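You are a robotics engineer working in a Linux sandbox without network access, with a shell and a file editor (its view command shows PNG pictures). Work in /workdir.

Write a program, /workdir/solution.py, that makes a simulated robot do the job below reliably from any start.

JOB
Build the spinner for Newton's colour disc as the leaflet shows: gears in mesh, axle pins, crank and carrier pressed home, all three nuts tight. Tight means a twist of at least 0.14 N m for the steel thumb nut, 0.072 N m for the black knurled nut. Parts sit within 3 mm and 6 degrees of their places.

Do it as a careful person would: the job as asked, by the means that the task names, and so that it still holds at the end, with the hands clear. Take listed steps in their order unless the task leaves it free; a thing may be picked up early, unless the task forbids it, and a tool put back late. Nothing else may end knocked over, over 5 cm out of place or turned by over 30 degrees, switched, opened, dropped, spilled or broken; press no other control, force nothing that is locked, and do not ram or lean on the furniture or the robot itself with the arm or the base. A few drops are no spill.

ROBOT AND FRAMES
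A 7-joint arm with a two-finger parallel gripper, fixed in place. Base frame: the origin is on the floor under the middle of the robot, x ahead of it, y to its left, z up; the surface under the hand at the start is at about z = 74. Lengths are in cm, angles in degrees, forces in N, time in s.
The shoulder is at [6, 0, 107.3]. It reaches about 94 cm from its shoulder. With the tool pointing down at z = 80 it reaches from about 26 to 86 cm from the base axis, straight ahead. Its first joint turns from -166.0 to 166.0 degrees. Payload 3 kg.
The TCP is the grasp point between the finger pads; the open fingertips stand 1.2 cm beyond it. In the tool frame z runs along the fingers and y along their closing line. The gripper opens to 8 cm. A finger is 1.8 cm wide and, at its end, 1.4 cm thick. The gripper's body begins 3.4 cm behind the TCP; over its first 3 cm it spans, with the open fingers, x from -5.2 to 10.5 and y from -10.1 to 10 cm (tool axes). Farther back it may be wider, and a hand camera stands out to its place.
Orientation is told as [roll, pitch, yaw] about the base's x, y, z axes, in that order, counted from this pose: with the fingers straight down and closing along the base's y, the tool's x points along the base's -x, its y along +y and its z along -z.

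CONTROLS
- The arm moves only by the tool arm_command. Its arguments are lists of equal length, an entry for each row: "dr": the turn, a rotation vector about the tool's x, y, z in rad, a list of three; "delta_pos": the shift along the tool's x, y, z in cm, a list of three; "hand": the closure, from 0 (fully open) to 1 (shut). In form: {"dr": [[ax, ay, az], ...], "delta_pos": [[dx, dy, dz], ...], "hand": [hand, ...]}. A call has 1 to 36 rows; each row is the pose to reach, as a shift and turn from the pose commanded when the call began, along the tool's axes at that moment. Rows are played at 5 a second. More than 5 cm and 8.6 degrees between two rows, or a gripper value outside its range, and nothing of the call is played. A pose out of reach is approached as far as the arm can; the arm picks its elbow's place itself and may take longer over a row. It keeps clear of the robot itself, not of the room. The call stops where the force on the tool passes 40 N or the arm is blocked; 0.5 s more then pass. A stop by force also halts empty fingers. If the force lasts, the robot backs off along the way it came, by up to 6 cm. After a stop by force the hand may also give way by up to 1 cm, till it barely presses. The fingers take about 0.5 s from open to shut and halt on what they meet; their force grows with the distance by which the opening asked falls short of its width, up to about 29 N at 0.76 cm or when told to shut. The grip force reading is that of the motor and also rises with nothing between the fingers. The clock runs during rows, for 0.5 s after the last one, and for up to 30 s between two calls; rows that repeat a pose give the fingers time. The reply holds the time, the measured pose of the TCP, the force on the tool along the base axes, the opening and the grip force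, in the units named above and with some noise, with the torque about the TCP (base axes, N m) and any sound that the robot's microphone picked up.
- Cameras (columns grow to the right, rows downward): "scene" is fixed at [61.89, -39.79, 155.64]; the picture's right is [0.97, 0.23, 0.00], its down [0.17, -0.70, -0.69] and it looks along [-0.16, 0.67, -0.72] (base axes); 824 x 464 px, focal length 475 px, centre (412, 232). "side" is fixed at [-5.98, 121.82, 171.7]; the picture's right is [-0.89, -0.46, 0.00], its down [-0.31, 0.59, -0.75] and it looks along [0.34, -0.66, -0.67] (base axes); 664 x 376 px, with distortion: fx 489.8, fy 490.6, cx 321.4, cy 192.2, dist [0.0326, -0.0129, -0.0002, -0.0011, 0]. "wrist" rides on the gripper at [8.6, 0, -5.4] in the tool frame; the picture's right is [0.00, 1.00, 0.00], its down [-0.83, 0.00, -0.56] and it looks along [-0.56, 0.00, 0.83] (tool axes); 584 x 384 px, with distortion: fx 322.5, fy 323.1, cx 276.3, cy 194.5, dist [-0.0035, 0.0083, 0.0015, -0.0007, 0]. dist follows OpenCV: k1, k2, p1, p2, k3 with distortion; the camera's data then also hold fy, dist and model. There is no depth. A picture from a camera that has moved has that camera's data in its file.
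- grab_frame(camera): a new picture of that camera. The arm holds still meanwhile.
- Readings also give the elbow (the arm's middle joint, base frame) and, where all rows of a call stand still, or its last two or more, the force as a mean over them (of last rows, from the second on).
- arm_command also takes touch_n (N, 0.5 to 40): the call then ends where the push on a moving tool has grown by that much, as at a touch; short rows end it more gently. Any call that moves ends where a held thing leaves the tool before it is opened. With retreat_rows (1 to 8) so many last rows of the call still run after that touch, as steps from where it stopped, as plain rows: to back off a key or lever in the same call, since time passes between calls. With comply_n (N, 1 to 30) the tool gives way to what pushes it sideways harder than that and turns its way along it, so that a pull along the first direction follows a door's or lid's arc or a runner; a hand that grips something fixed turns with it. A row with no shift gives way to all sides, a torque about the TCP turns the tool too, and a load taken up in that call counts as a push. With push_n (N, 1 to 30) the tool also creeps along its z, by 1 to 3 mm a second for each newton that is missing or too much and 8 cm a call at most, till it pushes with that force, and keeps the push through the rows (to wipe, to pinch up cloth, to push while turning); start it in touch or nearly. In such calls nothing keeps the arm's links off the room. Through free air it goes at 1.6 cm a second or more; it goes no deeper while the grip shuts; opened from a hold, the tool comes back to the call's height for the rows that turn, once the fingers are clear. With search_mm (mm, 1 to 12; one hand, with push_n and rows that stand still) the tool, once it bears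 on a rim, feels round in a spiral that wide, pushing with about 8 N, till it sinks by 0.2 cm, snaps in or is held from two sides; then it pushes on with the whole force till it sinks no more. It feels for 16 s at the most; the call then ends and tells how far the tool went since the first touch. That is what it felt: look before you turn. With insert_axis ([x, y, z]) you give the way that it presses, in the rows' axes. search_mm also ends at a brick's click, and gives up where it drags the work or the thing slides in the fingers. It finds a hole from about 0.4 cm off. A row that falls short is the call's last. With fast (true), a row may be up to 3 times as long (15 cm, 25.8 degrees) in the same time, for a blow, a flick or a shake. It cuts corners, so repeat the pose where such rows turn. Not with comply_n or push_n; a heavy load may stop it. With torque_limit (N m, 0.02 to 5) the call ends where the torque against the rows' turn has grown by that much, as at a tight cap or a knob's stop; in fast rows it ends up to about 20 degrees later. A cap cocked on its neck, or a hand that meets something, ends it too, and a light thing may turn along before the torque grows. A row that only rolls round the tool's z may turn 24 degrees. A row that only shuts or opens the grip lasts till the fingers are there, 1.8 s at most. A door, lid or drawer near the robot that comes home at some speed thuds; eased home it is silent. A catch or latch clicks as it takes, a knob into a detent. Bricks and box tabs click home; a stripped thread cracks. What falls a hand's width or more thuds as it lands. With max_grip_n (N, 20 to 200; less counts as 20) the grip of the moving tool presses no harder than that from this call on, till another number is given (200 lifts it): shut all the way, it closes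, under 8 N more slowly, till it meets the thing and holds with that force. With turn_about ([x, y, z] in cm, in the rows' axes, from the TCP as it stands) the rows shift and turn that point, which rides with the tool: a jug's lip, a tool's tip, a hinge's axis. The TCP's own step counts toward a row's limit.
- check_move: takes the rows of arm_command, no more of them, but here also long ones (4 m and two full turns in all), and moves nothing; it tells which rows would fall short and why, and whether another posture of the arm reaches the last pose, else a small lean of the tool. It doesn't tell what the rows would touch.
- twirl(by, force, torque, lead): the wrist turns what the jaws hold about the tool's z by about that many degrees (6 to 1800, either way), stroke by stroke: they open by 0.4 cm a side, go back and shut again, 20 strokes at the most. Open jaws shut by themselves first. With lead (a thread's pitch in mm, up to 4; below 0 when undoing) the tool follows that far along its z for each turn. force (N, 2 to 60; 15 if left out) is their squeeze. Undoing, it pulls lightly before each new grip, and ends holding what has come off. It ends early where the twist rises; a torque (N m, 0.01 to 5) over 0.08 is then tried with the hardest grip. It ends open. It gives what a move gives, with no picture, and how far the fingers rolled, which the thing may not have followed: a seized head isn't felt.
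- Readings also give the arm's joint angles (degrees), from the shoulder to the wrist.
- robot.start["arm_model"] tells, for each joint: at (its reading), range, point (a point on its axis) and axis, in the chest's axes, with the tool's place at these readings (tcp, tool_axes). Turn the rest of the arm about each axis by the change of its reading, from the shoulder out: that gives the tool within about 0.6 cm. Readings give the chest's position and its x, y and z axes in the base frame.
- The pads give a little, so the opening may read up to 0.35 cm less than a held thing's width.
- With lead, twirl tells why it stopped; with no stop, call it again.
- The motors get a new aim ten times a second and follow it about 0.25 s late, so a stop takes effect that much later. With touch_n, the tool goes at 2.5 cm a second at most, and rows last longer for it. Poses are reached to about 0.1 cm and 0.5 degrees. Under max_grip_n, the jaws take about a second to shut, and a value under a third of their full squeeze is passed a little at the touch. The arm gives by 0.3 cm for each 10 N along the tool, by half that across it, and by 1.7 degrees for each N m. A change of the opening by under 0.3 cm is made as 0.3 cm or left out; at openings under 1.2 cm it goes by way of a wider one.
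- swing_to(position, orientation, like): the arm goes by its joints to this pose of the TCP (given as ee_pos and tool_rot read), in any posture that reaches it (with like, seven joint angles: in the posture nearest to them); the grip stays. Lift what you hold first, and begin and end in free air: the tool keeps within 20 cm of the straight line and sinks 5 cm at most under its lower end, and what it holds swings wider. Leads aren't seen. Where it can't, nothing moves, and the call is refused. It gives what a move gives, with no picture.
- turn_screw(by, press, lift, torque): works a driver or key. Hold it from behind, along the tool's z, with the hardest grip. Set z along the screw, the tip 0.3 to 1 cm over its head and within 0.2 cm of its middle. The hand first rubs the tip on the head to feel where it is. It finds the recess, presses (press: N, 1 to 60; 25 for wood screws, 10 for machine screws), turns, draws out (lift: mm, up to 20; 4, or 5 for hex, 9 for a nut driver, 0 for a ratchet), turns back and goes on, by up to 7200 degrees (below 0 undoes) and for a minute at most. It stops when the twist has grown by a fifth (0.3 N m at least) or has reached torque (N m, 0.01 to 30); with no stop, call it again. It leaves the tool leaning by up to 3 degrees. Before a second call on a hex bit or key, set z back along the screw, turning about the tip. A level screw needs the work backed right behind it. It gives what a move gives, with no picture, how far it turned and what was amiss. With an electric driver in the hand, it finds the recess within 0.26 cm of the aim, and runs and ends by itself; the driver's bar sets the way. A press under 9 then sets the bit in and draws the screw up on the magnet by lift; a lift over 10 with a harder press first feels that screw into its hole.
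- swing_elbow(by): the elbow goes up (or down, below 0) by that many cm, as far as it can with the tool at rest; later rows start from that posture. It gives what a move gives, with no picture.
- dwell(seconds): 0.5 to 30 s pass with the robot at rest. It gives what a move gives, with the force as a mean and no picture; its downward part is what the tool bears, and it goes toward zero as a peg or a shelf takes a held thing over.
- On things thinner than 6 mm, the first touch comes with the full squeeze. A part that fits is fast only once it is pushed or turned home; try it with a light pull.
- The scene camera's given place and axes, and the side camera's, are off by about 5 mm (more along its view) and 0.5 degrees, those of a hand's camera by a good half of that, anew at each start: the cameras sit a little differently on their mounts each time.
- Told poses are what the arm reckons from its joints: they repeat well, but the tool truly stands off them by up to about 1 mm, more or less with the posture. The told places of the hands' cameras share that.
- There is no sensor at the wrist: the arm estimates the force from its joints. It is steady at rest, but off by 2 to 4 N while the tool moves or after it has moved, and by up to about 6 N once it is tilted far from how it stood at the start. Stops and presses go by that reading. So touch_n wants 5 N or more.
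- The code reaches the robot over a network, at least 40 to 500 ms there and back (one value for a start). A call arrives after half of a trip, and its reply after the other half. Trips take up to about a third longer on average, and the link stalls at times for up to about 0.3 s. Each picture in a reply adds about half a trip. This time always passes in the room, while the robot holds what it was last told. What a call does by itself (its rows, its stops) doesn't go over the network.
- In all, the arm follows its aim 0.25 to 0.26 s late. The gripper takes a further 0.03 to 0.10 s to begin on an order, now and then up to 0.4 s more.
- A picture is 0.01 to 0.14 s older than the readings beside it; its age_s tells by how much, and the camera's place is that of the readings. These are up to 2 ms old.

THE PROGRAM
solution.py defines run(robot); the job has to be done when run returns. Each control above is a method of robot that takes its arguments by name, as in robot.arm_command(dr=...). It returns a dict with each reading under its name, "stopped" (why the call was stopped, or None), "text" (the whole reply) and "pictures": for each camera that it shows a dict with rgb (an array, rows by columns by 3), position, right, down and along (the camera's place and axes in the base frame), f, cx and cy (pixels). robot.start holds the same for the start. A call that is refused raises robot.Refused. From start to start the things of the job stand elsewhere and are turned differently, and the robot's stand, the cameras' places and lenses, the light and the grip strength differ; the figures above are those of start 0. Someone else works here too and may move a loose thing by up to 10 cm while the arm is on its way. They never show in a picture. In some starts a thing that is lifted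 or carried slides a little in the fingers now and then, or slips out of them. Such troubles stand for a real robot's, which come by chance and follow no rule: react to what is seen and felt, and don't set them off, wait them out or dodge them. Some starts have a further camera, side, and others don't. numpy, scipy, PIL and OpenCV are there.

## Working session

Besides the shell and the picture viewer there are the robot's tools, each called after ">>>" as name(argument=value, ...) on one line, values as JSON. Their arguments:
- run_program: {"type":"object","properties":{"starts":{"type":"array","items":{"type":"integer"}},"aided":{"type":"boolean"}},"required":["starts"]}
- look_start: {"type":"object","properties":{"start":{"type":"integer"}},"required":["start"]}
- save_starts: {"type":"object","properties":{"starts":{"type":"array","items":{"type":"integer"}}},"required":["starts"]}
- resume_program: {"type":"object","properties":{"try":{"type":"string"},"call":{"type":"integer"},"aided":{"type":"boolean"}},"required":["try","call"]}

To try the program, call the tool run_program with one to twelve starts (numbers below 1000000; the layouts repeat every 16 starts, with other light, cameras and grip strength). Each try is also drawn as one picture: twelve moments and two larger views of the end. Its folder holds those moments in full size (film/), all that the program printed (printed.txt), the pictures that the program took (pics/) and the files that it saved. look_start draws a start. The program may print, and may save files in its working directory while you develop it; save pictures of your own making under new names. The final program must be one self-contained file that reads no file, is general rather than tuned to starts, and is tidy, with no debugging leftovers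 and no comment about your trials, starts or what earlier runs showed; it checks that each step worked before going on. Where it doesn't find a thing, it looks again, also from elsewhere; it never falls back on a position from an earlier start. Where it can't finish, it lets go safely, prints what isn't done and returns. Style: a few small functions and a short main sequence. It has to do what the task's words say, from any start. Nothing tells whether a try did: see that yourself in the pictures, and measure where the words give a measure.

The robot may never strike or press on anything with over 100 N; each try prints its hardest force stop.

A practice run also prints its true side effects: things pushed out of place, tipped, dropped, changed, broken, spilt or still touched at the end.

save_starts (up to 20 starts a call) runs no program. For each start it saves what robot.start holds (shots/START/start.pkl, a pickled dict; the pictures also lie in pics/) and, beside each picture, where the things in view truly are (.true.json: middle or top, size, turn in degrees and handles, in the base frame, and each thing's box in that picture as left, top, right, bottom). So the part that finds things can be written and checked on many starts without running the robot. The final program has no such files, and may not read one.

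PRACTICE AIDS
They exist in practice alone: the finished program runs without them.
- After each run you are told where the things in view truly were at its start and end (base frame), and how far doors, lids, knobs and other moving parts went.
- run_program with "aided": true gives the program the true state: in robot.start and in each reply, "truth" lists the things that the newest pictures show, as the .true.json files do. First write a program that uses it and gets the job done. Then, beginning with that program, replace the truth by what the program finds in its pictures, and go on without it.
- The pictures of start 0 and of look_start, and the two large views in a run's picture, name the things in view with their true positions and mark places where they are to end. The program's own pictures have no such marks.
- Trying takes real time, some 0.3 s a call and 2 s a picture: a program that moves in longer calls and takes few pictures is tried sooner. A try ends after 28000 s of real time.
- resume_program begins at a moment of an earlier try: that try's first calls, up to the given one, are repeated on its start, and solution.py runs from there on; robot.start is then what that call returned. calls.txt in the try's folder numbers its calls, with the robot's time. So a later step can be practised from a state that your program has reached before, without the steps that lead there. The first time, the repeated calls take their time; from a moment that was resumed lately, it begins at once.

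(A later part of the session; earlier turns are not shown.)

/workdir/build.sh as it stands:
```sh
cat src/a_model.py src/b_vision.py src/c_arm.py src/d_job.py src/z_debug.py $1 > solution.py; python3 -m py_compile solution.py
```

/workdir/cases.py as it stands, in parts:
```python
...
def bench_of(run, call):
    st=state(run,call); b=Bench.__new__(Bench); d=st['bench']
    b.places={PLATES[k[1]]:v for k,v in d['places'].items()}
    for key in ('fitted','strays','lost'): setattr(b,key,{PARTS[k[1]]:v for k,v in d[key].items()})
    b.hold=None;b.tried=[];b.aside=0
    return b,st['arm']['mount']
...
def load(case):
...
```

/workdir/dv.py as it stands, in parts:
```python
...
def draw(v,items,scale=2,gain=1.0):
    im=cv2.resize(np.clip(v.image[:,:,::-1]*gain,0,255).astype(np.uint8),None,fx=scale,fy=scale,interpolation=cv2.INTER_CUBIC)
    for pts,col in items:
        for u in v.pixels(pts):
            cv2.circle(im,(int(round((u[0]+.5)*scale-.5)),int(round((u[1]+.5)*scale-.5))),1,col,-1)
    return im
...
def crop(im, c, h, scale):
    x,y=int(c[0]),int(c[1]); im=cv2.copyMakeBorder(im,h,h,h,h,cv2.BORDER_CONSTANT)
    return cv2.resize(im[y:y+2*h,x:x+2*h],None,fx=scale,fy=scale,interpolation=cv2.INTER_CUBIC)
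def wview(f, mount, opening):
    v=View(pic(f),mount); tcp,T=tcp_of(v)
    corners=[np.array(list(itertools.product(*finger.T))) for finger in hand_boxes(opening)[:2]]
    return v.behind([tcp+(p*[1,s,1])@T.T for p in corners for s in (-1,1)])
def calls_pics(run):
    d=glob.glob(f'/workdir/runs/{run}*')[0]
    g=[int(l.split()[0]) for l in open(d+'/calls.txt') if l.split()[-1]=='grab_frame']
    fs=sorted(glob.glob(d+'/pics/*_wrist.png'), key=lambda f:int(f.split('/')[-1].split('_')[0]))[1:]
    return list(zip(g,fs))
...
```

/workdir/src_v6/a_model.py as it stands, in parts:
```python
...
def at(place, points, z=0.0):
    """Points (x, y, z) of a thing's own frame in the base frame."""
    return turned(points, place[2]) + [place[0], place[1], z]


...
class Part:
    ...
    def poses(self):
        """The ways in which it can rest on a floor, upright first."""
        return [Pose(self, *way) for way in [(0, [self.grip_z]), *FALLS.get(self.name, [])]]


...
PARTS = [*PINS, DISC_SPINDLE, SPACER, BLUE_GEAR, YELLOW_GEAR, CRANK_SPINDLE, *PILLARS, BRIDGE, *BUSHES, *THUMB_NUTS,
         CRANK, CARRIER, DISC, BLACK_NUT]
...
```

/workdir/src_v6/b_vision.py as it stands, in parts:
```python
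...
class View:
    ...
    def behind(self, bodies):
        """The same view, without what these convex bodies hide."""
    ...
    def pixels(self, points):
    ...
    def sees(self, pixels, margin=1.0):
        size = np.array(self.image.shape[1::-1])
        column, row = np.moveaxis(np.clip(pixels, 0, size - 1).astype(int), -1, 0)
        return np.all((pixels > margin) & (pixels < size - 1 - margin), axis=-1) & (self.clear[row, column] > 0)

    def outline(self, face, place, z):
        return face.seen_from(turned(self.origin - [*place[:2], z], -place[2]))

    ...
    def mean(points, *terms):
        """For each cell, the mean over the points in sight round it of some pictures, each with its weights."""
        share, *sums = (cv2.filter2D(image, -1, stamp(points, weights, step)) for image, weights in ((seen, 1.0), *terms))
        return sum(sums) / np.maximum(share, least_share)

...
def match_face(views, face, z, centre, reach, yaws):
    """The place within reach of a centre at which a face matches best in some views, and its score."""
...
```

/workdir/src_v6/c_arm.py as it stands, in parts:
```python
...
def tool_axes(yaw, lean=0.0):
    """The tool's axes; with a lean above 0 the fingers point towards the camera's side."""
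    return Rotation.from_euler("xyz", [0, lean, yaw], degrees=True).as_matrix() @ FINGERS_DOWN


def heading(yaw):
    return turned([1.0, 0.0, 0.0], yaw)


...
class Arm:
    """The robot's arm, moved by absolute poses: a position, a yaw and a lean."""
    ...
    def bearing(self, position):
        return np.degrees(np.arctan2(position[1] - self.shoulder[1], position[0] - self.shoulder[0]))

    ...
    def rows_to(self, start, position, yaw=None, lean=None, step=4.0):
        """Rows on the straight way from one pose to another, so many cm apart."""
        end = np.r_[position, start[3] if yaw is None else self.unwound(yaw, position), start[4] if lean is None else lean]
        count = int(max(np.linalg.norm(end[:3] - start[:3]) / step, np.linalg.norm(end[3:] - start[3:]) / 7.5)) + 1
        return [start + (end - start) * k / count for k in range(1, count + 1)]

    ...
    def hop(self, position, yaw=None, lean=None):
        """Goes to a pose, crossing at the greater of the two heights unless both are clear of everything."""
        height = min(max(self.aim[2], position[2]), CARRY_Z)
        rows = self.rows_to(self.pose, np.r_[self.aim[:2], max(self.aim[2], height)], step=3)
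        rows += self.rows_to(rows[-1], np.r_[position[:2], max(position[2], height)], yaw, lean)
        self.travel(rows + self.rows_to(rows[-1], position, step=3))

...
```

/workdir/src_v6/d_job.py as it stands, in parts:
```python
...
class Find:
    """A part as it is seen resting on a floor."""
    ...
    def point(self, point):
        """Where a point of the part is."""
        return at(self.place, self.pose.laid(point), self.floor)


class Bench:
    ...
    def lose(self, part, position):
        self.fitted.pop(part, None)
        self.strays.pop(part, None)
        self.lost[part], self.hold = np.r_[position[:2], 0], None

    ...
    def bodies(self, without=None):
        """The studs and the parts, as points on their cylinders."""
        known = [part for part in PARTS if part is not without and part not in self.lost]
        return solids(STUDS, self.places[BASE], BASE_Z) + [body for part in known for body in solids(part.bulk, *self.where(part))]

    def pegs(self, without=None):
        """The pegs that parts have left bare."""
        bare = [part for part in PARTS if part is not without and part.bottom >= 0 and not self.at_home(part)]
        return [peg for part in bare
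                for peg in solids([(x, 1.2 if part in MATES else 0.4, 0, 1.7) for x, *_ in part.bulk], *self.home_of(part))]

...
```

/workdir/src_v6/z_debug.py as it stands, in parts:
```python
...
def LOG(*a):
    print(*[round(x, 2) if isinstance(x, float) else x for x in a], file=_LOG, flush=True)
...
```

```bash
cd /workdir && sh lg2.sh 021_start74 45 90 | cut -c1-190; echo ------; sh lg2.sh 021_start70 25 140 | cut -c1-190; echo -----; sh lg2.sh 021_start79 222 260 | cut -c1-190;  echo -----; sh lg2.sh 021_start65 135 170 | cut -c1-190
```

```text
48 carry 16 [85 86 86 85 85 85 85 85 85 85 85 88 91 91 91 94]
49 DROPPED at [56.33 42.74 91.] 15 of 18 #80 t=134.7
51 == disc spindle #84 t=139.8
  (1 leads; last 100 76.45 [60.34 40.12 330.] 0.51)
53 examine [60.13 39.99 328.5] | 0: +0.00 0.17 | 100: +2.70 0.45 TRUE [59.6, 40.5, 77.9] tilt 100
54 scoop [0.1 0.07 0.72] 0.68 of 0.8 yaw 127 lean 20 #97 t=201.2
55 carry 23 [87 87 87 86 86 83 80 80 80 81 82 81 80 83 83 83 83 83 83 83 84 84 84]
56 lay [16.4 64.72 77.77] 98.23 0.68
57 lower [-0. 0.06 1.47] [-2.3 1.6 0.] #99 t=211.3 touch
58 examine [12.85 64.01 334.5] | 0: +0.00 0.04 | 100: +0.00 0.07 TRUE [-8.9, 60.1, 1.2] tilt 100
59 MISHAP the disc spindle is not where it was laid [16.5 64.79 91.5] 8.01 #108 t=225.6
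60 == disc spindle #111 t=258.9
  (16 leads; last 100 74.0 [15.69 86.86 15.] 0.24)
80 NOT DONE the disc spindle was not found
81 END [] #160 t=502.3
------
28 carry 18 [83 84 84 84 87 90 87 85 84 83 83 83 83 83 85 88 91 94]
29 DROPPED at [40.11 52.69 91.] 17 of 20 #35 t=75.5
31 == axle pin #39 t=81.3
  (1 leads; last 96 76.45 [43.46 52.15 352.5] 0.51)
33 examine [43.26 51.83 346.5] | 0: +2.70 0.15 | 96: +2.70 0.60 TRUE [-1.5, 66.2, 78.0] tilt 0 [42.8, 52.1, 77.3] tilt 96
34 scoop [0.05 0. 0.4] 0.46 of 0.6 yaw 112 lean 0 #52 t=142.9
35 carry 22 [80 80 80 80 80 80 80 80 80 80 80 80 80 80 81 82 82 82 82 82 80 81]
36 lay [44.11 47.82 77.95] 139.17 0.46
37 lower [-0.01 0.08 1.5] [0.5 -1.3 -0.9] #54 t=152.4 touch
38 examine [44.09 47.98 192.] | 0: +0.90 0.11 | 96: +2.70 0.62 TRUE [-1.5, 66.2, 78.0] tilt 0 [44.8, 48.2, 77.3] tilt 96
39 scoop [0.01 0.01 -0.] 0.49 of 0.6 yaw 140 lean 45 #67 t=208.1
40 carry 21 [81 84 83 82 82 82 82 83 83 83 83 85 88 91 91 91 91 88 85 85 85]
41 set down True [3.21 61.61 79.77] yaw -15 lean -51 of -51 0.49
46 carry 18 [83 84 84 84 87 90 87 85 84 83 83 83 83 83 85 88 91 94]
49 lower [0.01 0.07 0.47] [0.3 -0.7 -0.9] #92 t=255.8 touch
50 press 15 [0.02 0.04 -0.04] [-0.6 -3.2 15.] #93 t=257.9 heard: snap
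53 == axle pin #98 t=263.6
57 carry 21 [83 83 83 83 84 84 84 85 85 85 84 83 83 83 83 83 83 85 88 91 94]
58 MISHAP stopped in row 4: the held thing left the tool [2.48 64.51 82.98] 0.0 #109 t=281.1 the held thing left the tool 
59 == axle pin #112 t=285.4
  (21 leads; last 96 74.0 [5.91 90.55 172.5] 0.39)
94 scoop [-0.03 0.03 0.04] 0.0 of 0.6 yaw 53 lean 0 #230 t=1010.6
95 MISHAP the fingers missed their hold [13.62 38.49 77.09] 0.0 #230 t=1010.6
96 == axle pin #233 t=1014.7
  (23 leads; last 96 74.0 [5.62 50.81 322.5] 0.41)
138 NOT DONE the axle pin was not found
139 END [] #383 t=1954.7
-----
224 carry 19 [84 84 84 87 87 87 87 84 83 83 83 83 85 86 88 90 90 91 94]
225 DROPPED at [61.28 40.02 82.6] 11 of 20 #499 t=1280.6
227 == pillar #503 t=1286.1
  (1 leads; last 0 76.45 [61.98 31.3 0.] 0.48)
229 examine [64.84 28.14 235.5] | 0: +0.00 0.11 | 90: +0.00 0.58 TRUE [53.8, 34.6, 79.0] tilt 0 [64.8, 28.2, 74.7] tilt 90
230 scoop [0.04 0.03 2.77] 3.58 of 1.6 yaw 29 lean 0 #515 t=1332.5
231 MISHAP the fingers missed their hold [65.62 29.25 77.62] 3.58 #515 t=1332.5
232 == pillar #518 t=1336.7
  (1 leads; last 0 76.45 [61.98 31.3 0.] 0.47)
234 examine [64.84 28.15 52.5] | 0: +0.00 0.10 | 90: +0.00 0.63 TRUE [53.8, 34.6, 79.0] tilt 0 [64.8, 28.2, 74.7] tilt 90
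235 scoop [0. -0.03 2.76] 3.65 of 1.6 yaw 42 lean 0 #533 t=1386.8
236 MISHAP the fingers missed their hold [65.33 28.75 77.61] 3.65 #533 t=1386.8
237 == pillar #536 t=1391.0
  (1 leads; last 0 76.45 [61.98 31.3 0.] 0.48)
239 examine [64.84 28.15 235.5] | 0: +0.00 0.11 | 90: +0.00 0.57 TRUE [53.8, 34.6, 79.0] tilt 0 [64.8, 28.2, 74.7] tilt 90
240 scoop [-0.02 -0. 6.98] 3.65 of 1.6 yaw 30 lean 20 #547 t=1435.2
241 MISHAP the fingers missed their hold [64.37 27.49 81.83] 3.65 #547 t=1435.2
242 == pillar #550 t=1439.5
  (1 leads; last 0 76.45 [62.08 31.3 0.] 0.46)
244 examine [64.79 28.15 235.5] | 0: +0.00 0.09 | 90: +0.00 0.52 TRUE [53.8, 34.6, 79.0] tilt 0 [64.8, 28.2, 74.7] tilt 90
  (5 leads; last 90 74.0 [64.87 28.09 52.5] 0.62)
251 examine [64.87 28.09 51.] | 0: +0.00 0.09 | 90: +0.00 0.60 TRUE [53.8, 34.6, 79.0] tilt 0 [64.8, 28.2, 74.7] tilt 90
252 scoop [-0.02 -0. 2.76] 3.55 of 1.6 yaw 40 lean 0 #579 t=1568.7
253 MISHAP the fingers missed their hold [65.36 28.71 77.61] 3.55 #579 t=1568.7
254 == pillar #582 t=1572.8
255 NOT DONE dev limit
256 END [] #584 t=1576.0
-----
137 carry 14 [82 82 82 82 82 82 82 81 83 83 85 88 91 94]
138 DROPPED at [57.29 33.05 88.] 11 of 15 #252 t=447.9
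140 == bush #256 t=453.4
  (1 leads; last 0 76.45 [67.19 36.06 0.] 0.56)
142 examine [70.59 37.06 0.] | 0: +0.00 0.64 | 90: +0.00 0.26 | 54: +0.00 0.41 | 180: +0.00 0.69
143 scoop [-0.01 0.03 2.28] 4.0 of 2.0 yaw 120 lean 20 #268 t=505.4
144 MISHAP the fingers missed their hold [70.58 37.09 77.13] 4.0 #268 t=505.4
145 == bush #271 t=509.7
  (1 leads; last 0 76.45 [67.09 36.06 0.] 0.54)
147 examine [70.63 37.06 0.] | 0: +0.00 0.64 | 90: +0.00 0.26 | 54: +0.00 0.40 | 180: +0.00 0.67
148 scoop [-0.01 -0.02 2.49] 4.0 of 2.0 yaw 105 lean 20 #283 t=565.4
149 MISHAP the fingers missed their hold [70.62 37.04 77.34] 4.0 #283 t=565.4
150 == bush #286 t=569.5
  (1 leads; last 0 76.45 [67.09 36.06 0.] 0.53)
152 examine [70.57 36.99 0.] | 0: +0.00 0.65 | 90: +0.00 0.26 | 54: +0.00 0.40 | 180: +0.00 0.68
153 scoop [0.02 0. 2.34] 4.0 of 2.0 yaw 120 lean 20 #301 t=626.2
154 MISHAP the fingers missed their hold [70.59 36.99 77.19] 4.0 #301 t=626.2
155 == bush #304 t=630.7
  (1 leads; last 0 76.45 [67.09 36.06 0.] 0.56)
157 examine [70.57 37.06 0.] | 0: +0.00 0.64 | 90: +0.00 0.27 | 54: +0.00 0.39 | 180: +0.00 0.70
158 scoop [-0.01 -0. 2.66] 4.0 of 2.0 yaw 15 lean 0 #316 t=687.9
159 MISHAP the fingers missed their hold [70.56 37.06 77.51] 4.0 #316 t=687.9
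160 == bush #319 t=692.2
  (1 leads; last 0 76.45 [67.09 36.06 0.] 0.55)
162 examine [70.56 37.06 0.] | 0: +0.00 0.64 | 90: +0.00 0.27 | 54: +0.00 0.40 | 180: +0.00 0.69
163 scoop [0.02 -0.01 2.6] 4.0 of 2.0 yaw 75 lean 0 #333 t=747.3
164 MISHAP the fingers missed their hold [70.58 37.05 77.45] 4.0 #333 t=747.3
165 == bush #336 t=751.6
166 NOT DONE dev limit
167 END [] #338 t=755.0
```

```bash
cd /workdir && grep -n -B3 -E "left the tool|has left the fingers" runs/0{19,20,21}*/log.txt | grep -E "carry|MISHAP" | sed 's/runs\///; s/log.txt//' | cut -c1-210; ls runs/021_start70; cat runs/021_start70/printed.txt | head
```

```text
019_start33/:247:  MISHAP the arm was stopped on its way: stopped in row 5: the held thing left the tool; the commanded pose is now the measured one [16.01 60.16 91.73] 0.0 #777 t=3270.0 stops so far: 8, the ha
019_start33/:307:  MISHAP the arm was stopped on its way: stopped in row 15: the held thing left the tool; the commanded pose is now the measured one [72.84 20.57 85.12] 0.0 #925 t=3727.3 heard: thud | stops so
019_start35/:127:  MISHAP the part could not be lifted: stopped in row 4: the held thing left the tool; the commanded pose is now the measured one [55.78 20.02 82.07] 0.0 #291 t=567.5 stop 4: the held thing lef
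019_start35/:150:  MISHAP the arm was stopped on its way: stopped in row 5: the held thing left the tool; the commanded pose is now the measured one [50.34 25.11 83.89] 0.0 #353 t=697.1 stop 5: the held thing l
019_start35/:202:  MISHAP the part has left the fingers [43.48 37.65 93.99] 1.22 #499 t=988.9 
019_start35/:314:  MISHAP the arm was stopped on its way: stopped in row 4: the held thing left the tool; the commanded pose is now the measured one [26.32 53.81 87.54] 0.0 #910 t=2993.1 stops so far: 2, the ha
020_start52/-213-  carry 22 [84 82 82 82 82 82 82 82 82 82 82 81 81 81 81 81 81 82 85 88 91 94]
020_start52/:214:  MISHAP the arm was stopped on its way: stopped in row 19: the held thing left the tool; the commanded pose is now the measured one [38.05 41.78 81.86] 0.0 #560 t=1550.6 stops so far: 3, the h
020_start60/:157:  MISHAP the part could not be lifted: stopped in row 4: the held thing left the tool; the commanded pose is now the measured one [40.52 69.27 80.01] 0.0 #314 t=747.9 stop 4: the held thing lef
021_start68/-127-  carry 19 [86 87 87 87 87 87 87 87 87 87 86 86 86 86 87 90 93 93 94]
021_start70/-57-  carry 21 [83 83 83 83 84 84 84 85 85 85 84 83 83 83 83 83 83 85 88 91 94]
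021_start70/:58:  MISHAP the arm was stopped on its way: stopped in row 4: the held thing left the tool; the commanded pose is now the measured one [ 2.48 64.51 82.98] 0.0 #109 t=281.1 stop 4: the held thing le
021_start71/-163-  carry 13 [82 82 82 82 81 81 81 81 83 85 88 91 94]
021_start71/-172-  carry 13 [82 82 82 82 81 81 81 81 83 85 88 91 94]
021_start71/:173:  MISHAP the arm was stopped on its way: stopped in row 7: the held thing left the tool; the commanded pose is now the measured one [54.14 25.78 80.51] 0.0 #316 t=613.9 stop 7: the held thing l
021_start75/:145:  MISHAP the part could not be lifted: stopped in row 4: the held thing left the tool; the commanded pose is now the measured one [65.66  8.34 82.07] 0.0 #289 t=669.1 stop 4: the held thing lef
021_start77/-56-  carry 15 [81 81 81 82 82 83 83 83 85 85 85 85 86 85 84]
021_start77/:57:  MISHAP the arm was stopped on its way: stopped in row 5: the held thing left the tool; the commanded pose is now the measured one [50.74 41.38 81.23] 0.0 #131 t=413.4 stop 5: the held thing le
calls.txt
film
film.png
log.txt
pics
printed.txt
solution.py
state_0028.pkl
state_0039.pkl
state_0098.pkl
state_0112.pkl
state_0233.pkl
Not done: the axle pin was not found. Still to fit: axle pin, disc spindle, spacer, blue gear, yellow gear, crank spindle, pillar, pillar, bridge, bush, bush, thumb nut, thumb nut, crank, carrier, colour disc, black nut
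```

```bash
cd /workdir && sed -n 53,95p runs/021_start70/log.txt | sed 's/  */ /g' | cut -c1-170
```

```text
== axle pin #98 t=263.6
 gear board [-0.04 -0.1 -0.05] 0.96 of 0.25
 axle pin seen [0.02 0.04 0. ] 0.46 yaw 80
 grip 0.59 [ 0.7 -0.4 -1.8] hold([-0.01 0. ],2.51,-210.0)
 carry 21 [83 83 83 83 84 84 84 85 85 85 84 83 83 83 83 83 83 85 88 91 94]
 MISHAP the arm was stopped on its way: stopped in row 4: the held thing left the tool; the commanded pose is now the measured one [ 2.48 64.51 82.98] 0.0 #109 t=281.1 st
== axle pin #112 t=285.4
 SEARCH axle pin [ 2.48 64.51] 96 74.0 [-4.11 54.98 45. ] 0.38
 SEARCH axle pin [ 3.41 47.54] 96 74.0 [ 3.17 38.59 135. ] 0.45
 examine [ 2.43 39.1 217.5 ] | 0: +0.00 0.13 | 96: +0.00 0.18 TRUE [-1.5, 66.2, 78.0] tilt 0 [42.5, 52.2, 78.5] tilt 0
 SEARCH axle pin [ 3.41 47.54] 96 74.0 [ 6.23 38.47 322.5 ] 0.42
 examine [ 5.57 39.14 217.5 ] | 0: +0.00 0.13 | 96: +0.00 0.18 TRUE [-1.5, 66.2, 78.0] tilt 0 [42.5, 52.2, 78.5] tilt 0
 SEARCH axle pin [-11.76 55.22] 96 74.0 [ -2.22 50.04 225. ] 0.36
 SEARCH axle pin [17.64 56.82] 96 74.0 [ 17.41 53.18 217.5 ] 0.32
 SEARCH axle pin [-12.68 72.2 ] 96 74.0 [-11.04 62.31 45. ] 0.38
 SEARCH axle pin [16.72 73.8 ] 96 74.0 [24.84 64.03 75. ] 0.31
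 SEARCH axle pin [ 1.55 81.48] 0 74.0 [ 1.95 90.72 0. ] 0.33
 SEARCH axle pin [ 2.48 64.51] 96 76.45 [ 2.83 51.92 45. ] 0.4
 examine [ 0.77 55.01 120. ] | 0: +0.90 0.11 | 96: +0.00 0.16 TRUE [-1.5, 66.2, 78.0] tilt 0 [42.5, 52.2, 78.5] tilt 0
 SEARCH axle pin [ 2.48 64.51] 96 76.45 [ -0.46 51.21 225. ] 0.38
 examine [-0.9 50.77 45. ] | 0: +0.00 0.08 | 96: +0.00 0.17 TRUE [-1.5, 66.2, 78.0] tilt 0 [42.5, 52.2, 78.5] tilt 0
 SEARCH axle pin [ 3.41 47.54] 96 74.0 [ 12.12 39.53 187.5 ] 0.41
 examine [ 14.99 36.98 132. ] | 0: +0.00 0.18 | 96: +2.20 0.26 TRUE [-1.5, 66.2, 78.0] tilt 0 [42.5, 52.2, 78.5] tilt 0
 SEARCH axle pin [ 3.41 47.54] 96 74.0 [ 10.12 36.82 225. ] 0.41
 examine [ 13.06 35.57 127.5 ] | 0: +0.00 0.14 | 96: +0.00 0.20 TRUE [-1.5, 66.2, 78.0] tilt 0 [42.5, 52.2, 78.5] tilt 0
 SEARCH axle pin [-11.76 55.22] 96 74.0 [-9.64 61.46 45. ] 0.37
 examine [-9.71 59.99 46.5 ] | 0: +0.00 0.16 | 96: +0.00 0.20 TRUE [-1.5, 66.2, 78.0] tilt 0 [42.5, 52.2, 78.5] tilt 0
 SEARCH axle pin [-11.76 55.22] 96 74.0 [ -3.52 51.92 135. ] 0.37
 examine [ -1.97 49.72 208.5 ] | 0: +4.05 0.21 | 96: +0.00 0.18 TRUE [-1.5, 66.2, 78.0] tilt 0 [42.5, 52.2, 78.5] tilt 0
 SEARCH axle pin [17.64 56.82] 96 74.0 [ 4.93 51.65 322.5 ] 0.35
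 examine [ 4.05 49.14 217.5 ] | 0: +2.20 0.11 | 96: +0.00 0.16 TRUE [-1.5, 66.2, 78.0] tilt 0 [42.5, 52.2, 78.5] tilt 0
 SEARCH axle pin [17.64 56.82] 96 74.0 [ 7.87 48.11 135. ] 0.32
 examine [ 4.86 50.69 118.5 ] | 0: +4.05 0.12 | 96: +0.00 0.17 TRUE [-1.5, 66.2, 78.0] tilt 0 [42.5, 52.2, 78.5] tilt 0
 SEARCH axle pin [-12.68 72.2 ] 96 74.0 [-12.1 63.25 135. ] 0.33
 examine [-11.43 61.12 49.5 ] | 0: +0.00 0.10 | 96: +0.00 0.16 TRUE [-1.5, 66.2, 78.0] tilt 0 [42.5, 52.2, 78.5] tilt 0
 SEARCH axle pin [-12.68 72.2 ] 96 74.0 [-24.69 73.37 225. ] 0.33
 examine [-21.11 72.98 318. ] | 0: +0.00 0.15 | 96: +0.00 0.17 TRUE [-1.5, 66.2, 78.0] tilt 0 [42.5, 52.2, 78.5] tilt 0
 SEARCH axle pin [16.72 73.8 ] 96 74.0 [ 24.96 64.97 217.5 ] 0.32
 examine [25.18 65.05 84. ] | 0: +2.20 0.01 | 96: +0.00 0.13 TRUE [-1.5, 66.2, 78.0] tilt 0 [42.5, 52.2, 78.5] tilt 0
 SEARCH axle pin [16.72 73.8 ] 96 74.0 [ 26.02 78.98 315. ] 0.28
 SEARCH axle pin [ 1.55 81.48] 96 74.0 [ 5.91 90.55 172.5 ] 0.39
 scoop [-0.03 0.03 0.04] 0.0 of 0.6 yaw 53 lean 0 #230 t=1010.6 
 MISHAP the fingers missed their hold [13.62 38.49 77.09] 0.0 #230 t=1010.6 
```

```bash
cd /workdir && sed -n 164,335p runs/021_start71/log.txt | grep -E "scoop|MISHAP|==|examine" | sed 's/  */ /g' | awk '/examine/{m=0; n=split($0,a,/\+[0-9]\.[0-9][0-9] /); for(i=2;i<=n;i++){v=a[i]+0; if(v>m)m=v}; if(m<0.27) next} {print}' | cut -c1-170; grep -l check_move runs/*/solution.py | head; grep -h -i "check" runs/00*/printed.txt | head -5
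```

```text
 MISHAP the arm was stopped on its way: dropped on purpose [55.73 12.89 80.54] 0.0 #298 t=562.5 
== thumb nut #301 t=566.7
 examine [55.62 12.89 0. ] | 0: +2.20 0.77 | 90: +2.20 0.35 TRUE [55.7, 13.0, 76.9] tilt 0 [61.0, 10.0, 76.9] tilt 0
 MISHAP the arm was stopped on its way: stopped in row 7: the held thing left the tool; the commanded pose is now the measured one [54.14 25.78 80.51] 0.0 #316 t=613.9 st
== thumb nut #319 t=618.4
 examine [ 52.49 16.81 166.5 ] | 0: +0.00 0.23 | 90: +0.00 0.29 TRUE [52.4, 16.7, 75.0] tilt 90 [61.0, 10.0, 76.9] tilt 0
 examine [ 67.81 45.96 135. ] | 0: +0.00 0.17 | 90: +0.00 0.29 TRUE [52.4, 16.7, 75.0] tilt 90 [61.0, 10.0, 76.9] tilt 0
 examine [ 49.8 -2.25 225. ] | 0: +0.00 0.12 | 90: +0.00 0.27 TRUE [52.4, 16.7, 75.0] tilt 90 [61.0, 10.0, 76.9] tilt 0
 examine [ 48.6 -0.88 223.5 ] | 0: +0.00 0.15 | 90: +0.00 0.28 TRUE [52.4, 16.7, 75.0] tilt 90 [61.0, 10.0, 76.9] tilt 0
 scoop [-0.02 -0.01 11.43] 4.16 of 2.2 yaw 98 lean 0 #436 t=1085.2 
 MISHAP the fingers missed their hold [67.79 45.95 86.28] 4.16 #436 t=1085.2 
== thumb nut #439 t=1089.2
 examine [ 49.8 -2.25 225. ] | 0: +0.00 0.15 | 90: +0.00 0.28 TRUE [52.4, 16.7, 75.0] tilt 90 [61.0, 10.0, 76.9] tilt 0
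 examine [ 49.39 -1.73 225. ] | 0: +0.00 0.16 | 90: +0.00 0.28 TRUE [52.4, 16.7, 75.0] tilt 90 [61.0, 10.0, 76.9] tilt 0
 examine [ 69.63 46.89 139.5 ] | 0: +0.00 0.21 | 90: +0.00 0.29 TRUE [52.4, 16.7, 75.0] tilt 90 [61.0, 10.0, 76.9] tilt 0
 scoop [ 0.03 0.02 14.36] 4.16 of 2.2 yaw 103 lean 0 #561 t=1553.6 
 MISHAP the fingers missed their hold [69.66 46.91 89.21] 4.16 #561 t=1553.6 
== thumb nut #564 t=1557.7
 examine [ 68.99 47.15 235.5 ] | 0: +0.00 0.18 | 90: +0.00 0.27 TRUE [52.4, 16.7, 75.0] tilt 90 [61.0, 10.0, 76.9] tilt 0
 examine [ 49.85 -2.28 228. ] | 0: +0.00 0.13 | 90: +0.00 0.28 TRUE [52.4, 16.7, 75.0] tilt 90 [61.0, 10.0, 76.9] tilt 0
 examine [ 48.81 -1.23 229.5 ] | 0: +0.00 0.14 | 90: +0.00 0.28 TRUE [52.4, 16.7, 75.0] tilt 90 [61.0, 10.0, 76.9] tilt 0
 examine [69.52 47.79 49.5 ] | 0: +0.00 0.17 | 90: +0.00 0.27 TRUE [52.4, 16.7, 75.0] tilt 90 [61.0, 10.0, 76.9] tilt 0
 scoop [-0.01 0.02 -0.04] 0.0 of 2.2 yaw 51 lean 0 #690 t=2053.9 
 MISHAP the fingers missed their hold [48.8 -1.21 74.81] 0.0 #690 t=2053.9 
== thumb nut #693 t=2058.6
```

```bash
cd /workdir && sed -n 31,72p runs/021_start64/log.txt | sed 's/  */ /g' | cut -c1-150 | head -24; echo; sed -n 124,146p runs/021_start67/log.txt | sed 's/  */ /g' | cut -c1-150 | head -16; grep -h "examine" runs/0{19,20,21}*/log.txt | grep -o "tilt [0-9]*" | sort | uniq -c | sort -k3 -n
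```

```text
 carry 18 [83 84 84 84 84 85 85 85 84 83 83 83 83 83 85 88 91 94]
 DROPPED at [32.99 48.71 85.28] 7 of 20 #46 t=127.4 
 MISHAP the arm was stopped on its way: dropped on purpose [37.23 46.45 84.21] 0.0 #47 t=128.7 
== axle pin #50 t=132.5
 SEARCH axle pin [37.23 46.45] 96 74.0 [ 33.35 44.21 270. ] 0.45
 examine [ 36.09 46.97 213. ] | 0: +1.80 0.14 | 96: +0.00 0.20 TRUE [16.3, 59.9, 78.0] tilt 0 [33.1, 44.3, 76.3] tilt 131
 SEARCH axle pin [37.23 46.45] 96 74.0 [ 41.82 33.27 232.5 ] 0.3
 SEARCH axle pin [27.74 32.34] 96 74.0 [15.15 31.52 45. ] 0.4
 examine [ 19.38 30.17 135. ] | 0: +0.00 0.16 | 96: +0.00 0.18 TRUE [16.3, 59.9, 78.0] tilt 0 [33.1, 44.3, 76.3] tilt 131
 SEARCH axle pin [27.74 32.34] 96 74.0 [13.85 33.05 45. ] 0.39
 SEARCH axle pin [20.27 47.61] 96 74.0 [ 7.09 43.26 45. ] 0.42
 examine [ 6.19 42.59 222. ] | 0: +0.00 0.18 | 96: +0.00 0.21 TRUE [16.3, 59.9, 78.0] tilt 0 [33.1, 44.3, 76.3] tilt 131
 SEARCH axle pin [20.27 47.61] 96 74.0 [ 16.97 38.43 135. ] 0.41
 examine [ 18.96 37.33 150. ] | 0: +0.00 0.12 | 96: +0.00 0.19 TRUE [16.3, 59.9, 78.0] tilt 0 [33.1, 44.3, 76.3] tilt 131
 SEARCH axle pin [44.7 31.18] 96 74.0 [52.82 24.24 52.5 ] 0.29
 SEARCH axle pin [29.76 61.72] 96 76.45 [16.1 64.31 37.5 ] 0.28
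 SEARCH axle pin [54.19 45.29] 0 76.45 [61.56 56.49 0. ] 0.35
 SEARCH axle pin [46.72 60.56] 0 74.0 [55.46 65.47 0. ] 0.38
 SEARCH axle pin [37.23 46.45] 96 74.0 [ 32.17 44.1 300. ] 0.38
 examine [ 31.96 43.54 232.5 ] | 0: +0.00 0.11 | 96: +1.35 0.21 TRUE [16.3, 59.9, 78.0] tilt 0 [33.1, 44.3, 76.3] tilt 131
 SEARCH axle pin [37.23 46.45] 96 74.0 [28.76 42.21 37.5 ] 0.36
 examine [ 31.82 43.68 231. ] | 0: +2.70 0.16 | 96: +1.35 0.22 TRUE [16.3, 59.9, 78.0] tilt 0 [33.1, 44.3, 76.3] tilt 131
 SEARCH axle pin [27.74 32.34] 96 74.0 [ 16.09 25.28 315. ] 0.41
 examine [ 13.73 27.79 220.5 ] | 0: +3.60 0.10 | 96: +0.00 0.14 TRUE [16.3, 59.9, 78.0] tilt 0 [33.1, 44.3, 76.3] tilt 131

 carry 18 [86 87 87 87 87 87 87 87 87 87 86 86 86 89 90 91 93 94]
 DROPPED at [34.15 48.41 85.99] 12 of 20 #244 t=491.7 
 MISHAP the arm was stopped on its way: dropped on purpose [37.25 44.87 89.05] 0.0 #245 t=493.1 
== crank spindle #248 t=496.8
 mate [0.08 0.02] 6.32 0.79
 SEARCH crank spindle [37.25 44.87] 125 74.0 [35.94 39.64 7.5 ] 0.36
 examine [36.09 39.72 0. ] | 0: +0.00 0.06 | 62: +0.00 0.14 | 125: +0.00 0.24 TRUE [33.8, 39.6, 77.0] tilt 127
 SEARCH crank spindle [37.25 44.87] 125 76.45 [39.47 57.54 45. ] 0.19
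 SEARCH crank spindle [27.54 30.92] 62 74.0 [25.94 44.76 15. ] 0.14
 SEARCH crank spindle [20.31 46.31] 0 76.45 [24.62 47.86 0. ] 0.12
 SEARCH crank spindle [44.47 29.48] 0 74.0 [55.86 25.94 0. ] 0.17
 SEARCH crank spindle [30.03 60.26] 62 76.45 [ 34.95 56.8 232.5 ] 0.14
 SEARCH crank spindle [54.19 43.43] 62 74.0 [ 60.98 32.65 210. ] 0.16
 SEARCH crank spindle [46.96 58.82] 62 76.45 [ 38.18 58.16 285. ] 0.2
 SEARCH crank spindle [37.25 44.87] 62 76.45 [ 40.71 55.38 307.5 ] 0.23
 SEARCH crank spindle [27.54 30.92] 62 74.0 [ 32.06 19.61 307.5 ] 0.13
    310 tilt 0
    157 tilt 1
      1 tilt 6
     29 tilt 7
      2 tilt 11
      1 tilt 12
      1 tilt 14
      5 tilt 16
      7 tilt 61
      1 tilt 62
     73 tilt 90
    175 tilt 96
     43 tilt 100
      1 tilt 101
      1 tilt 102
      2 tilt 106
      1 tilt 127
     14 tilt 131
     13 tilt 158
     86 tilt 180
```

```bash
cd /workdir && cat > x9.py <<'EOF'

def run(robot):
    arm = Arm(robot)
    b = arm.bearing(arm.aim)
    arm.hop(np.r_[arm.shoulder[:2] + 60 * heading(b)[:2], 92], b + 44, 0)
    def check(poses):
        rows = [arm.pose]
        for position, yaw, lean in poses:
            rows += arm.rows_to(rows[-1], position, yaw, lean)[::-4][::-1]
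        rows = rows[1:]
        return robot.check_move(dr=[Rotation.from_matrix(arm.aim_axes.T @ tool_axes(*row[3:])).as_rotvec().tolist() for row in rows],
                                delta_pos=[((row[:3] - arm.aim) @ arm.aim_axes).tolist() for row in rows], hand=[arm.hand] * len(rows))
    def P(d, z): return np.r_[arm.shoulder[:2] + d * heading(b)[:2], z]
    for d, z, yaw, lean in ((60, 80, 0, 0), (60, 91, -30, -45), (75, 90, 0, 20), (85, 76, 0, -20), (95, 76, 0, -20)):
        r = check([(P(d, z), b + yaw, lean)])
        LOG(d, z, yaw, lean, {k: v for k, v in r.items() if k != "pictures"})
    for lean in (20, -20, 45, -55):
        for d in (55, 65, 75, 82, 87):
            LOG(lean, d, " ".join("".join("x" if "short" in (t := check([(P(d, z), b + yaw, lean)])["text"]) and "row" in t else "." for z in (77, 89)) for yaw in range(-90, 181, 30)))
EOF
sh build.sh x9.py
```

```text
(no output)
```

>>> run_program(starts=[0])

```text
start 0: the program ran to its end; ended at 50 s after 406 calls; force stops 0; side effects: none; picture: runs/022_start0/film.png
truly, at the start (base frame, cm): spinner base middle [54.6, 34.7, 78.6], turned 38.0 degrees; pillar middle [66.0, 16.7, 78.5], turned -148.0 degrees; flanged bush middle [72.4, 6.6, 76.9], turned -148.0 degrees; pillar middle [69.2, 11.6, 78.5], turned -148.0 degrees; flanged bush middle [75.6, 1.5, 76.9], turned -148.0 degrees; orange spacer middle [24.5, 51.1, 76.7], turned -137.0 degrees; crank spindle middle [22.5, 64.3, 79.1], turned -47.0 degrees; disc spindle middle [26.9, 42.3, 78.7], turned -32.0 degrees; blue double gear middle [34.1, 51.9, 77.9], turned -47.0 degrees; yellow double gear middle [29.0, 58.8, 77.9], turned -47.0 degrees; bridge bar middle [36.7, 65.9, 77.5], turned -47.0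 degrees; colour disc middle [83.1, 10.3, 77.8], turned -148.0 degrees; axle pin middle [16.3, 59.9, 78.0], turned -137.0 degrees; steel thumb nut middle [60.5, 13.2, 76.9], turned -148.0 degrees; axle pin middle [20.4, 55.5, 78.0], turned -137.0 degrees; steel thumb nut middle [63.7, 8.1, 76.9], turned -148.0 degrees
truly, at the end (base frame, cm): spinner base middle [54.6, 34.7, 78.6], turned 38.0 degrees; pillar middle [66.0, 16.7, 78.5], turned -148.0 degrees; flanged bush middle [72.4, 6.6, 76.9], turned -148.0 degrees; pillar middle [69.2, 11.6, 78.5], turned -148.0 degrees; flanged bush middle [75.6, 1.5, 76.9], turned -148.0 degrees; orange spacer middle [24.5, 51.1, 76.7], turned -137.0 degrees; crank spindle middle [22.5, 64.3, 79.1], turned -47.0 degrees; disc spindle middle [26.9, 42.3, 78.7], turned -32.0 degrees; blue double gear middle [34.1, 51.9, 77.9], turned -47.0 degrees; yellow double gear middle [29.0, 58.8, 77.9], turned -47.0 degrees; bridge bar middle [36.7, 65.9, 77.5], turned -47.0 degrees; colour disc middle [83.1, 10.3, 77.8], turned -148.0 degrees; axle pin middle [16.3, 59.9, 78.0], turned -137.0 degrees; steel thumb nut middle [60.5, 13.2, 76.9], turned -148.0 degrees; axle pin middle [20.4, 55.5, 78.0], turned -137.0 degrees; steel thumb nut middle [63.7, 8.1, 76.9], turned -148.0 degrees
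```

```bash
cd /workdir && cut -c1-700 runs/022_start0/log.txt
```

```text
60 80 0 0 {'stopped': None, 'text': 'every row is in reach', 'every row is in reach': ''}
60 91 -30 -45 {'stopped': None, 'text': 'every row is in reach', 'every row is in reach': ''}
75 90 0 20 {'stopped': None, 'text': 'would fall short: row 2 (row 2: the arm is stretched; short by 1.5 cm and 5.0 degrees; no clear posture reaches the last pose from here; it does with the tool turned by [27.0, 10.0, -7.0] degrees about the base axes)', 'would fall short': 'row 2 (row 2: the arm is stretched; short by 1.5 cm and 5.0 degrees; no clear posture reaches the last pose from here; it does with the tool turned by [27.0, 10.0, -7.0] degrees about the base axes)'}
85 76 0 -20 {'stopped': None, 'text': 'every row is in reach', 'every row is in reach': ''}
95 76 0 -20 {'stopped': None, 'text': 'would fall short: row 3 (row 3: the arm is stretched; short by 11.0 cm and 14.0 degrees; no clear posture reaches the last pose from here)', 'would fall short': 'row 3 (row 3: the arm is stretched; short by 11.0 cm and 14.0 degrees; no clear posture reaches the last pose from here)'}
20 55 .. .. .. .. .. .. .. .. .. ..
20 65 .. .. .. .. .. .. .. .. .. ..
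20 75 .. .. xx xx xx .. .. .. .. ..
20 82 xx xx xx xx xx xx xx .. .. ..
20 87 xx xx xx xx xx xx xx xx xx x.
-20 55 .. .. .. .. .. .. .. .. .. ..
-20 65 .. .. .. .. .. .. .. .. .. ..
-20 75 .. .. .. .. .. .. .. .. xx xx
-20 82 xx .. .. .. .. .. xx xx xx xx
-20 87 xx xx xx x. xx xx xx xx xx xx
45 55 .. .. .. .. .. .. .. .. .. ..
45 65 .. .. .. xx .. .. .. .. .. ..
45 75 .. xx xx xx xx xx .. .. .. ..
45 82 xx xx xx xx xx xx xx .. .. ..
45 87 xx xx xx xx xx xx xx xx .. ..
-55 55 .x .. .. x. .. .. .. .. .. ..
-55 65 .. .. .. .. .. .. .. .. xx xx
-55 75 .. .. .. .. .. .. .. xx xx xx
-55 82 xx .. .. .. .. .. xx xx xx xx
-55 87 xx x. .. .. .. x. xx xx xx xx
```

```bash
cd /workdir && cat > t21.py <<'EOF'
from cases import *
bench,part,wide,close=load(('021_start67',248,6,249,275,0,0))
H=bench.bodies(part)+bench.pegs(part)
tri=close[0]; ims=[]
pose=part.poses[2]; place=np.array([36.09,39.72,0.])
for c,v,lead in tri:
    vv=v.behind(H); o=vv.outline(pose,place,74.0); pts=at(place,o[:,:3],74.0); ok=vv.sees(vv.pixels(pts))
    im=draw(v,[(pts[ok],(0,255,0)),(pts[~ok],(0,0,255))],2,1.3); u=v.pixels([[34.5,39.6,76.5]])[0]*2
    ims.append(crop(im,u,200,1.0)); print(c,ok.mean(), match_face([vv],pose,74.0,place,1,np.arange(-6,7,3)))
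cv2.imwrite('v/m.png',np.hstack(ims))
EOF
python3 t21.py
```

```text
254 1.0 (array([36.37, 40.  ,  3.  ]), 0.19854258000850677)
256 1.0 (array([36.09, 39.31, -6.  ]), 0.32469016313552856)
258 1.0 (array([36.16, 39.65,  0.  ]), 0.2768564224243164)
```

View /workdir/v/m.png

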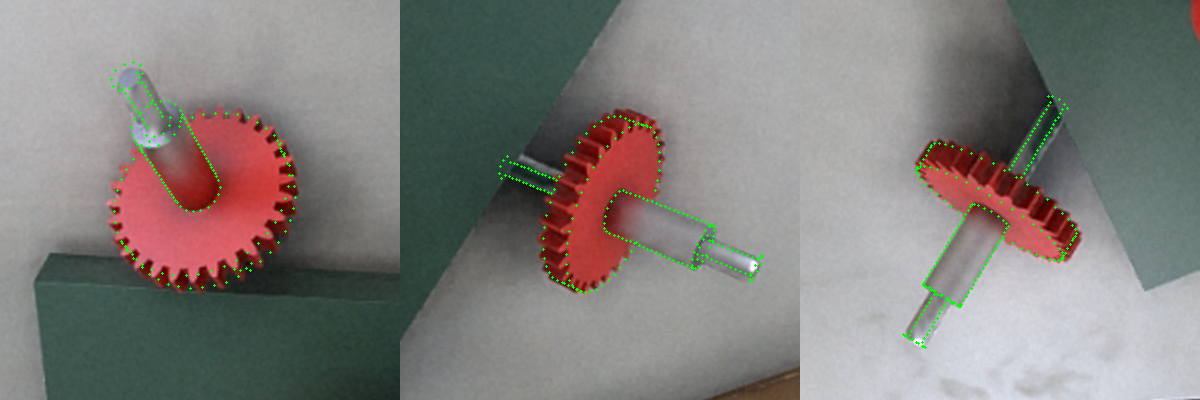

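```bash
cd /workdir && cat > t22.py <<'EOF'
from cases import *
import sys
run='021_start74'
cp=[(c,f) for c,f in calls_pics(run) if 84<=c<=110]
print([c for c,f in cp])
bench,m=bench_of(run,84); part=PARTS[2]; bench.lose(part,np.zeros(2))
pose=part.poses[1]
ims=[]
for c,f in cp[-3:]:
    v=wview(f,m,8.0)
    along=np.degrees(np.arctan2(64.72,16.4-6))+98.23
    fd=Find(pose,76.2,np.r_[16.4,64.72,along],0)
    ims.append(draw(v,[(fd.point(part.body),(0,255,0))],1,1.2))
cv2.imwrite('v/m.png',np.hstack(ims))
EOF
python3 t22.py; sed -n 97,103p runs/021_start74/calls.txt
```

```text
[86, 88, 90, 92, 104, 106, 108]
97 201.2 s arm_command
98 207.9 s arm_command
99 211.3 s arm_command
100 212.3 s arm_command
101 213.5 s arm_command
102 215.0 s arm_command
103 216.6 s arm_command
```

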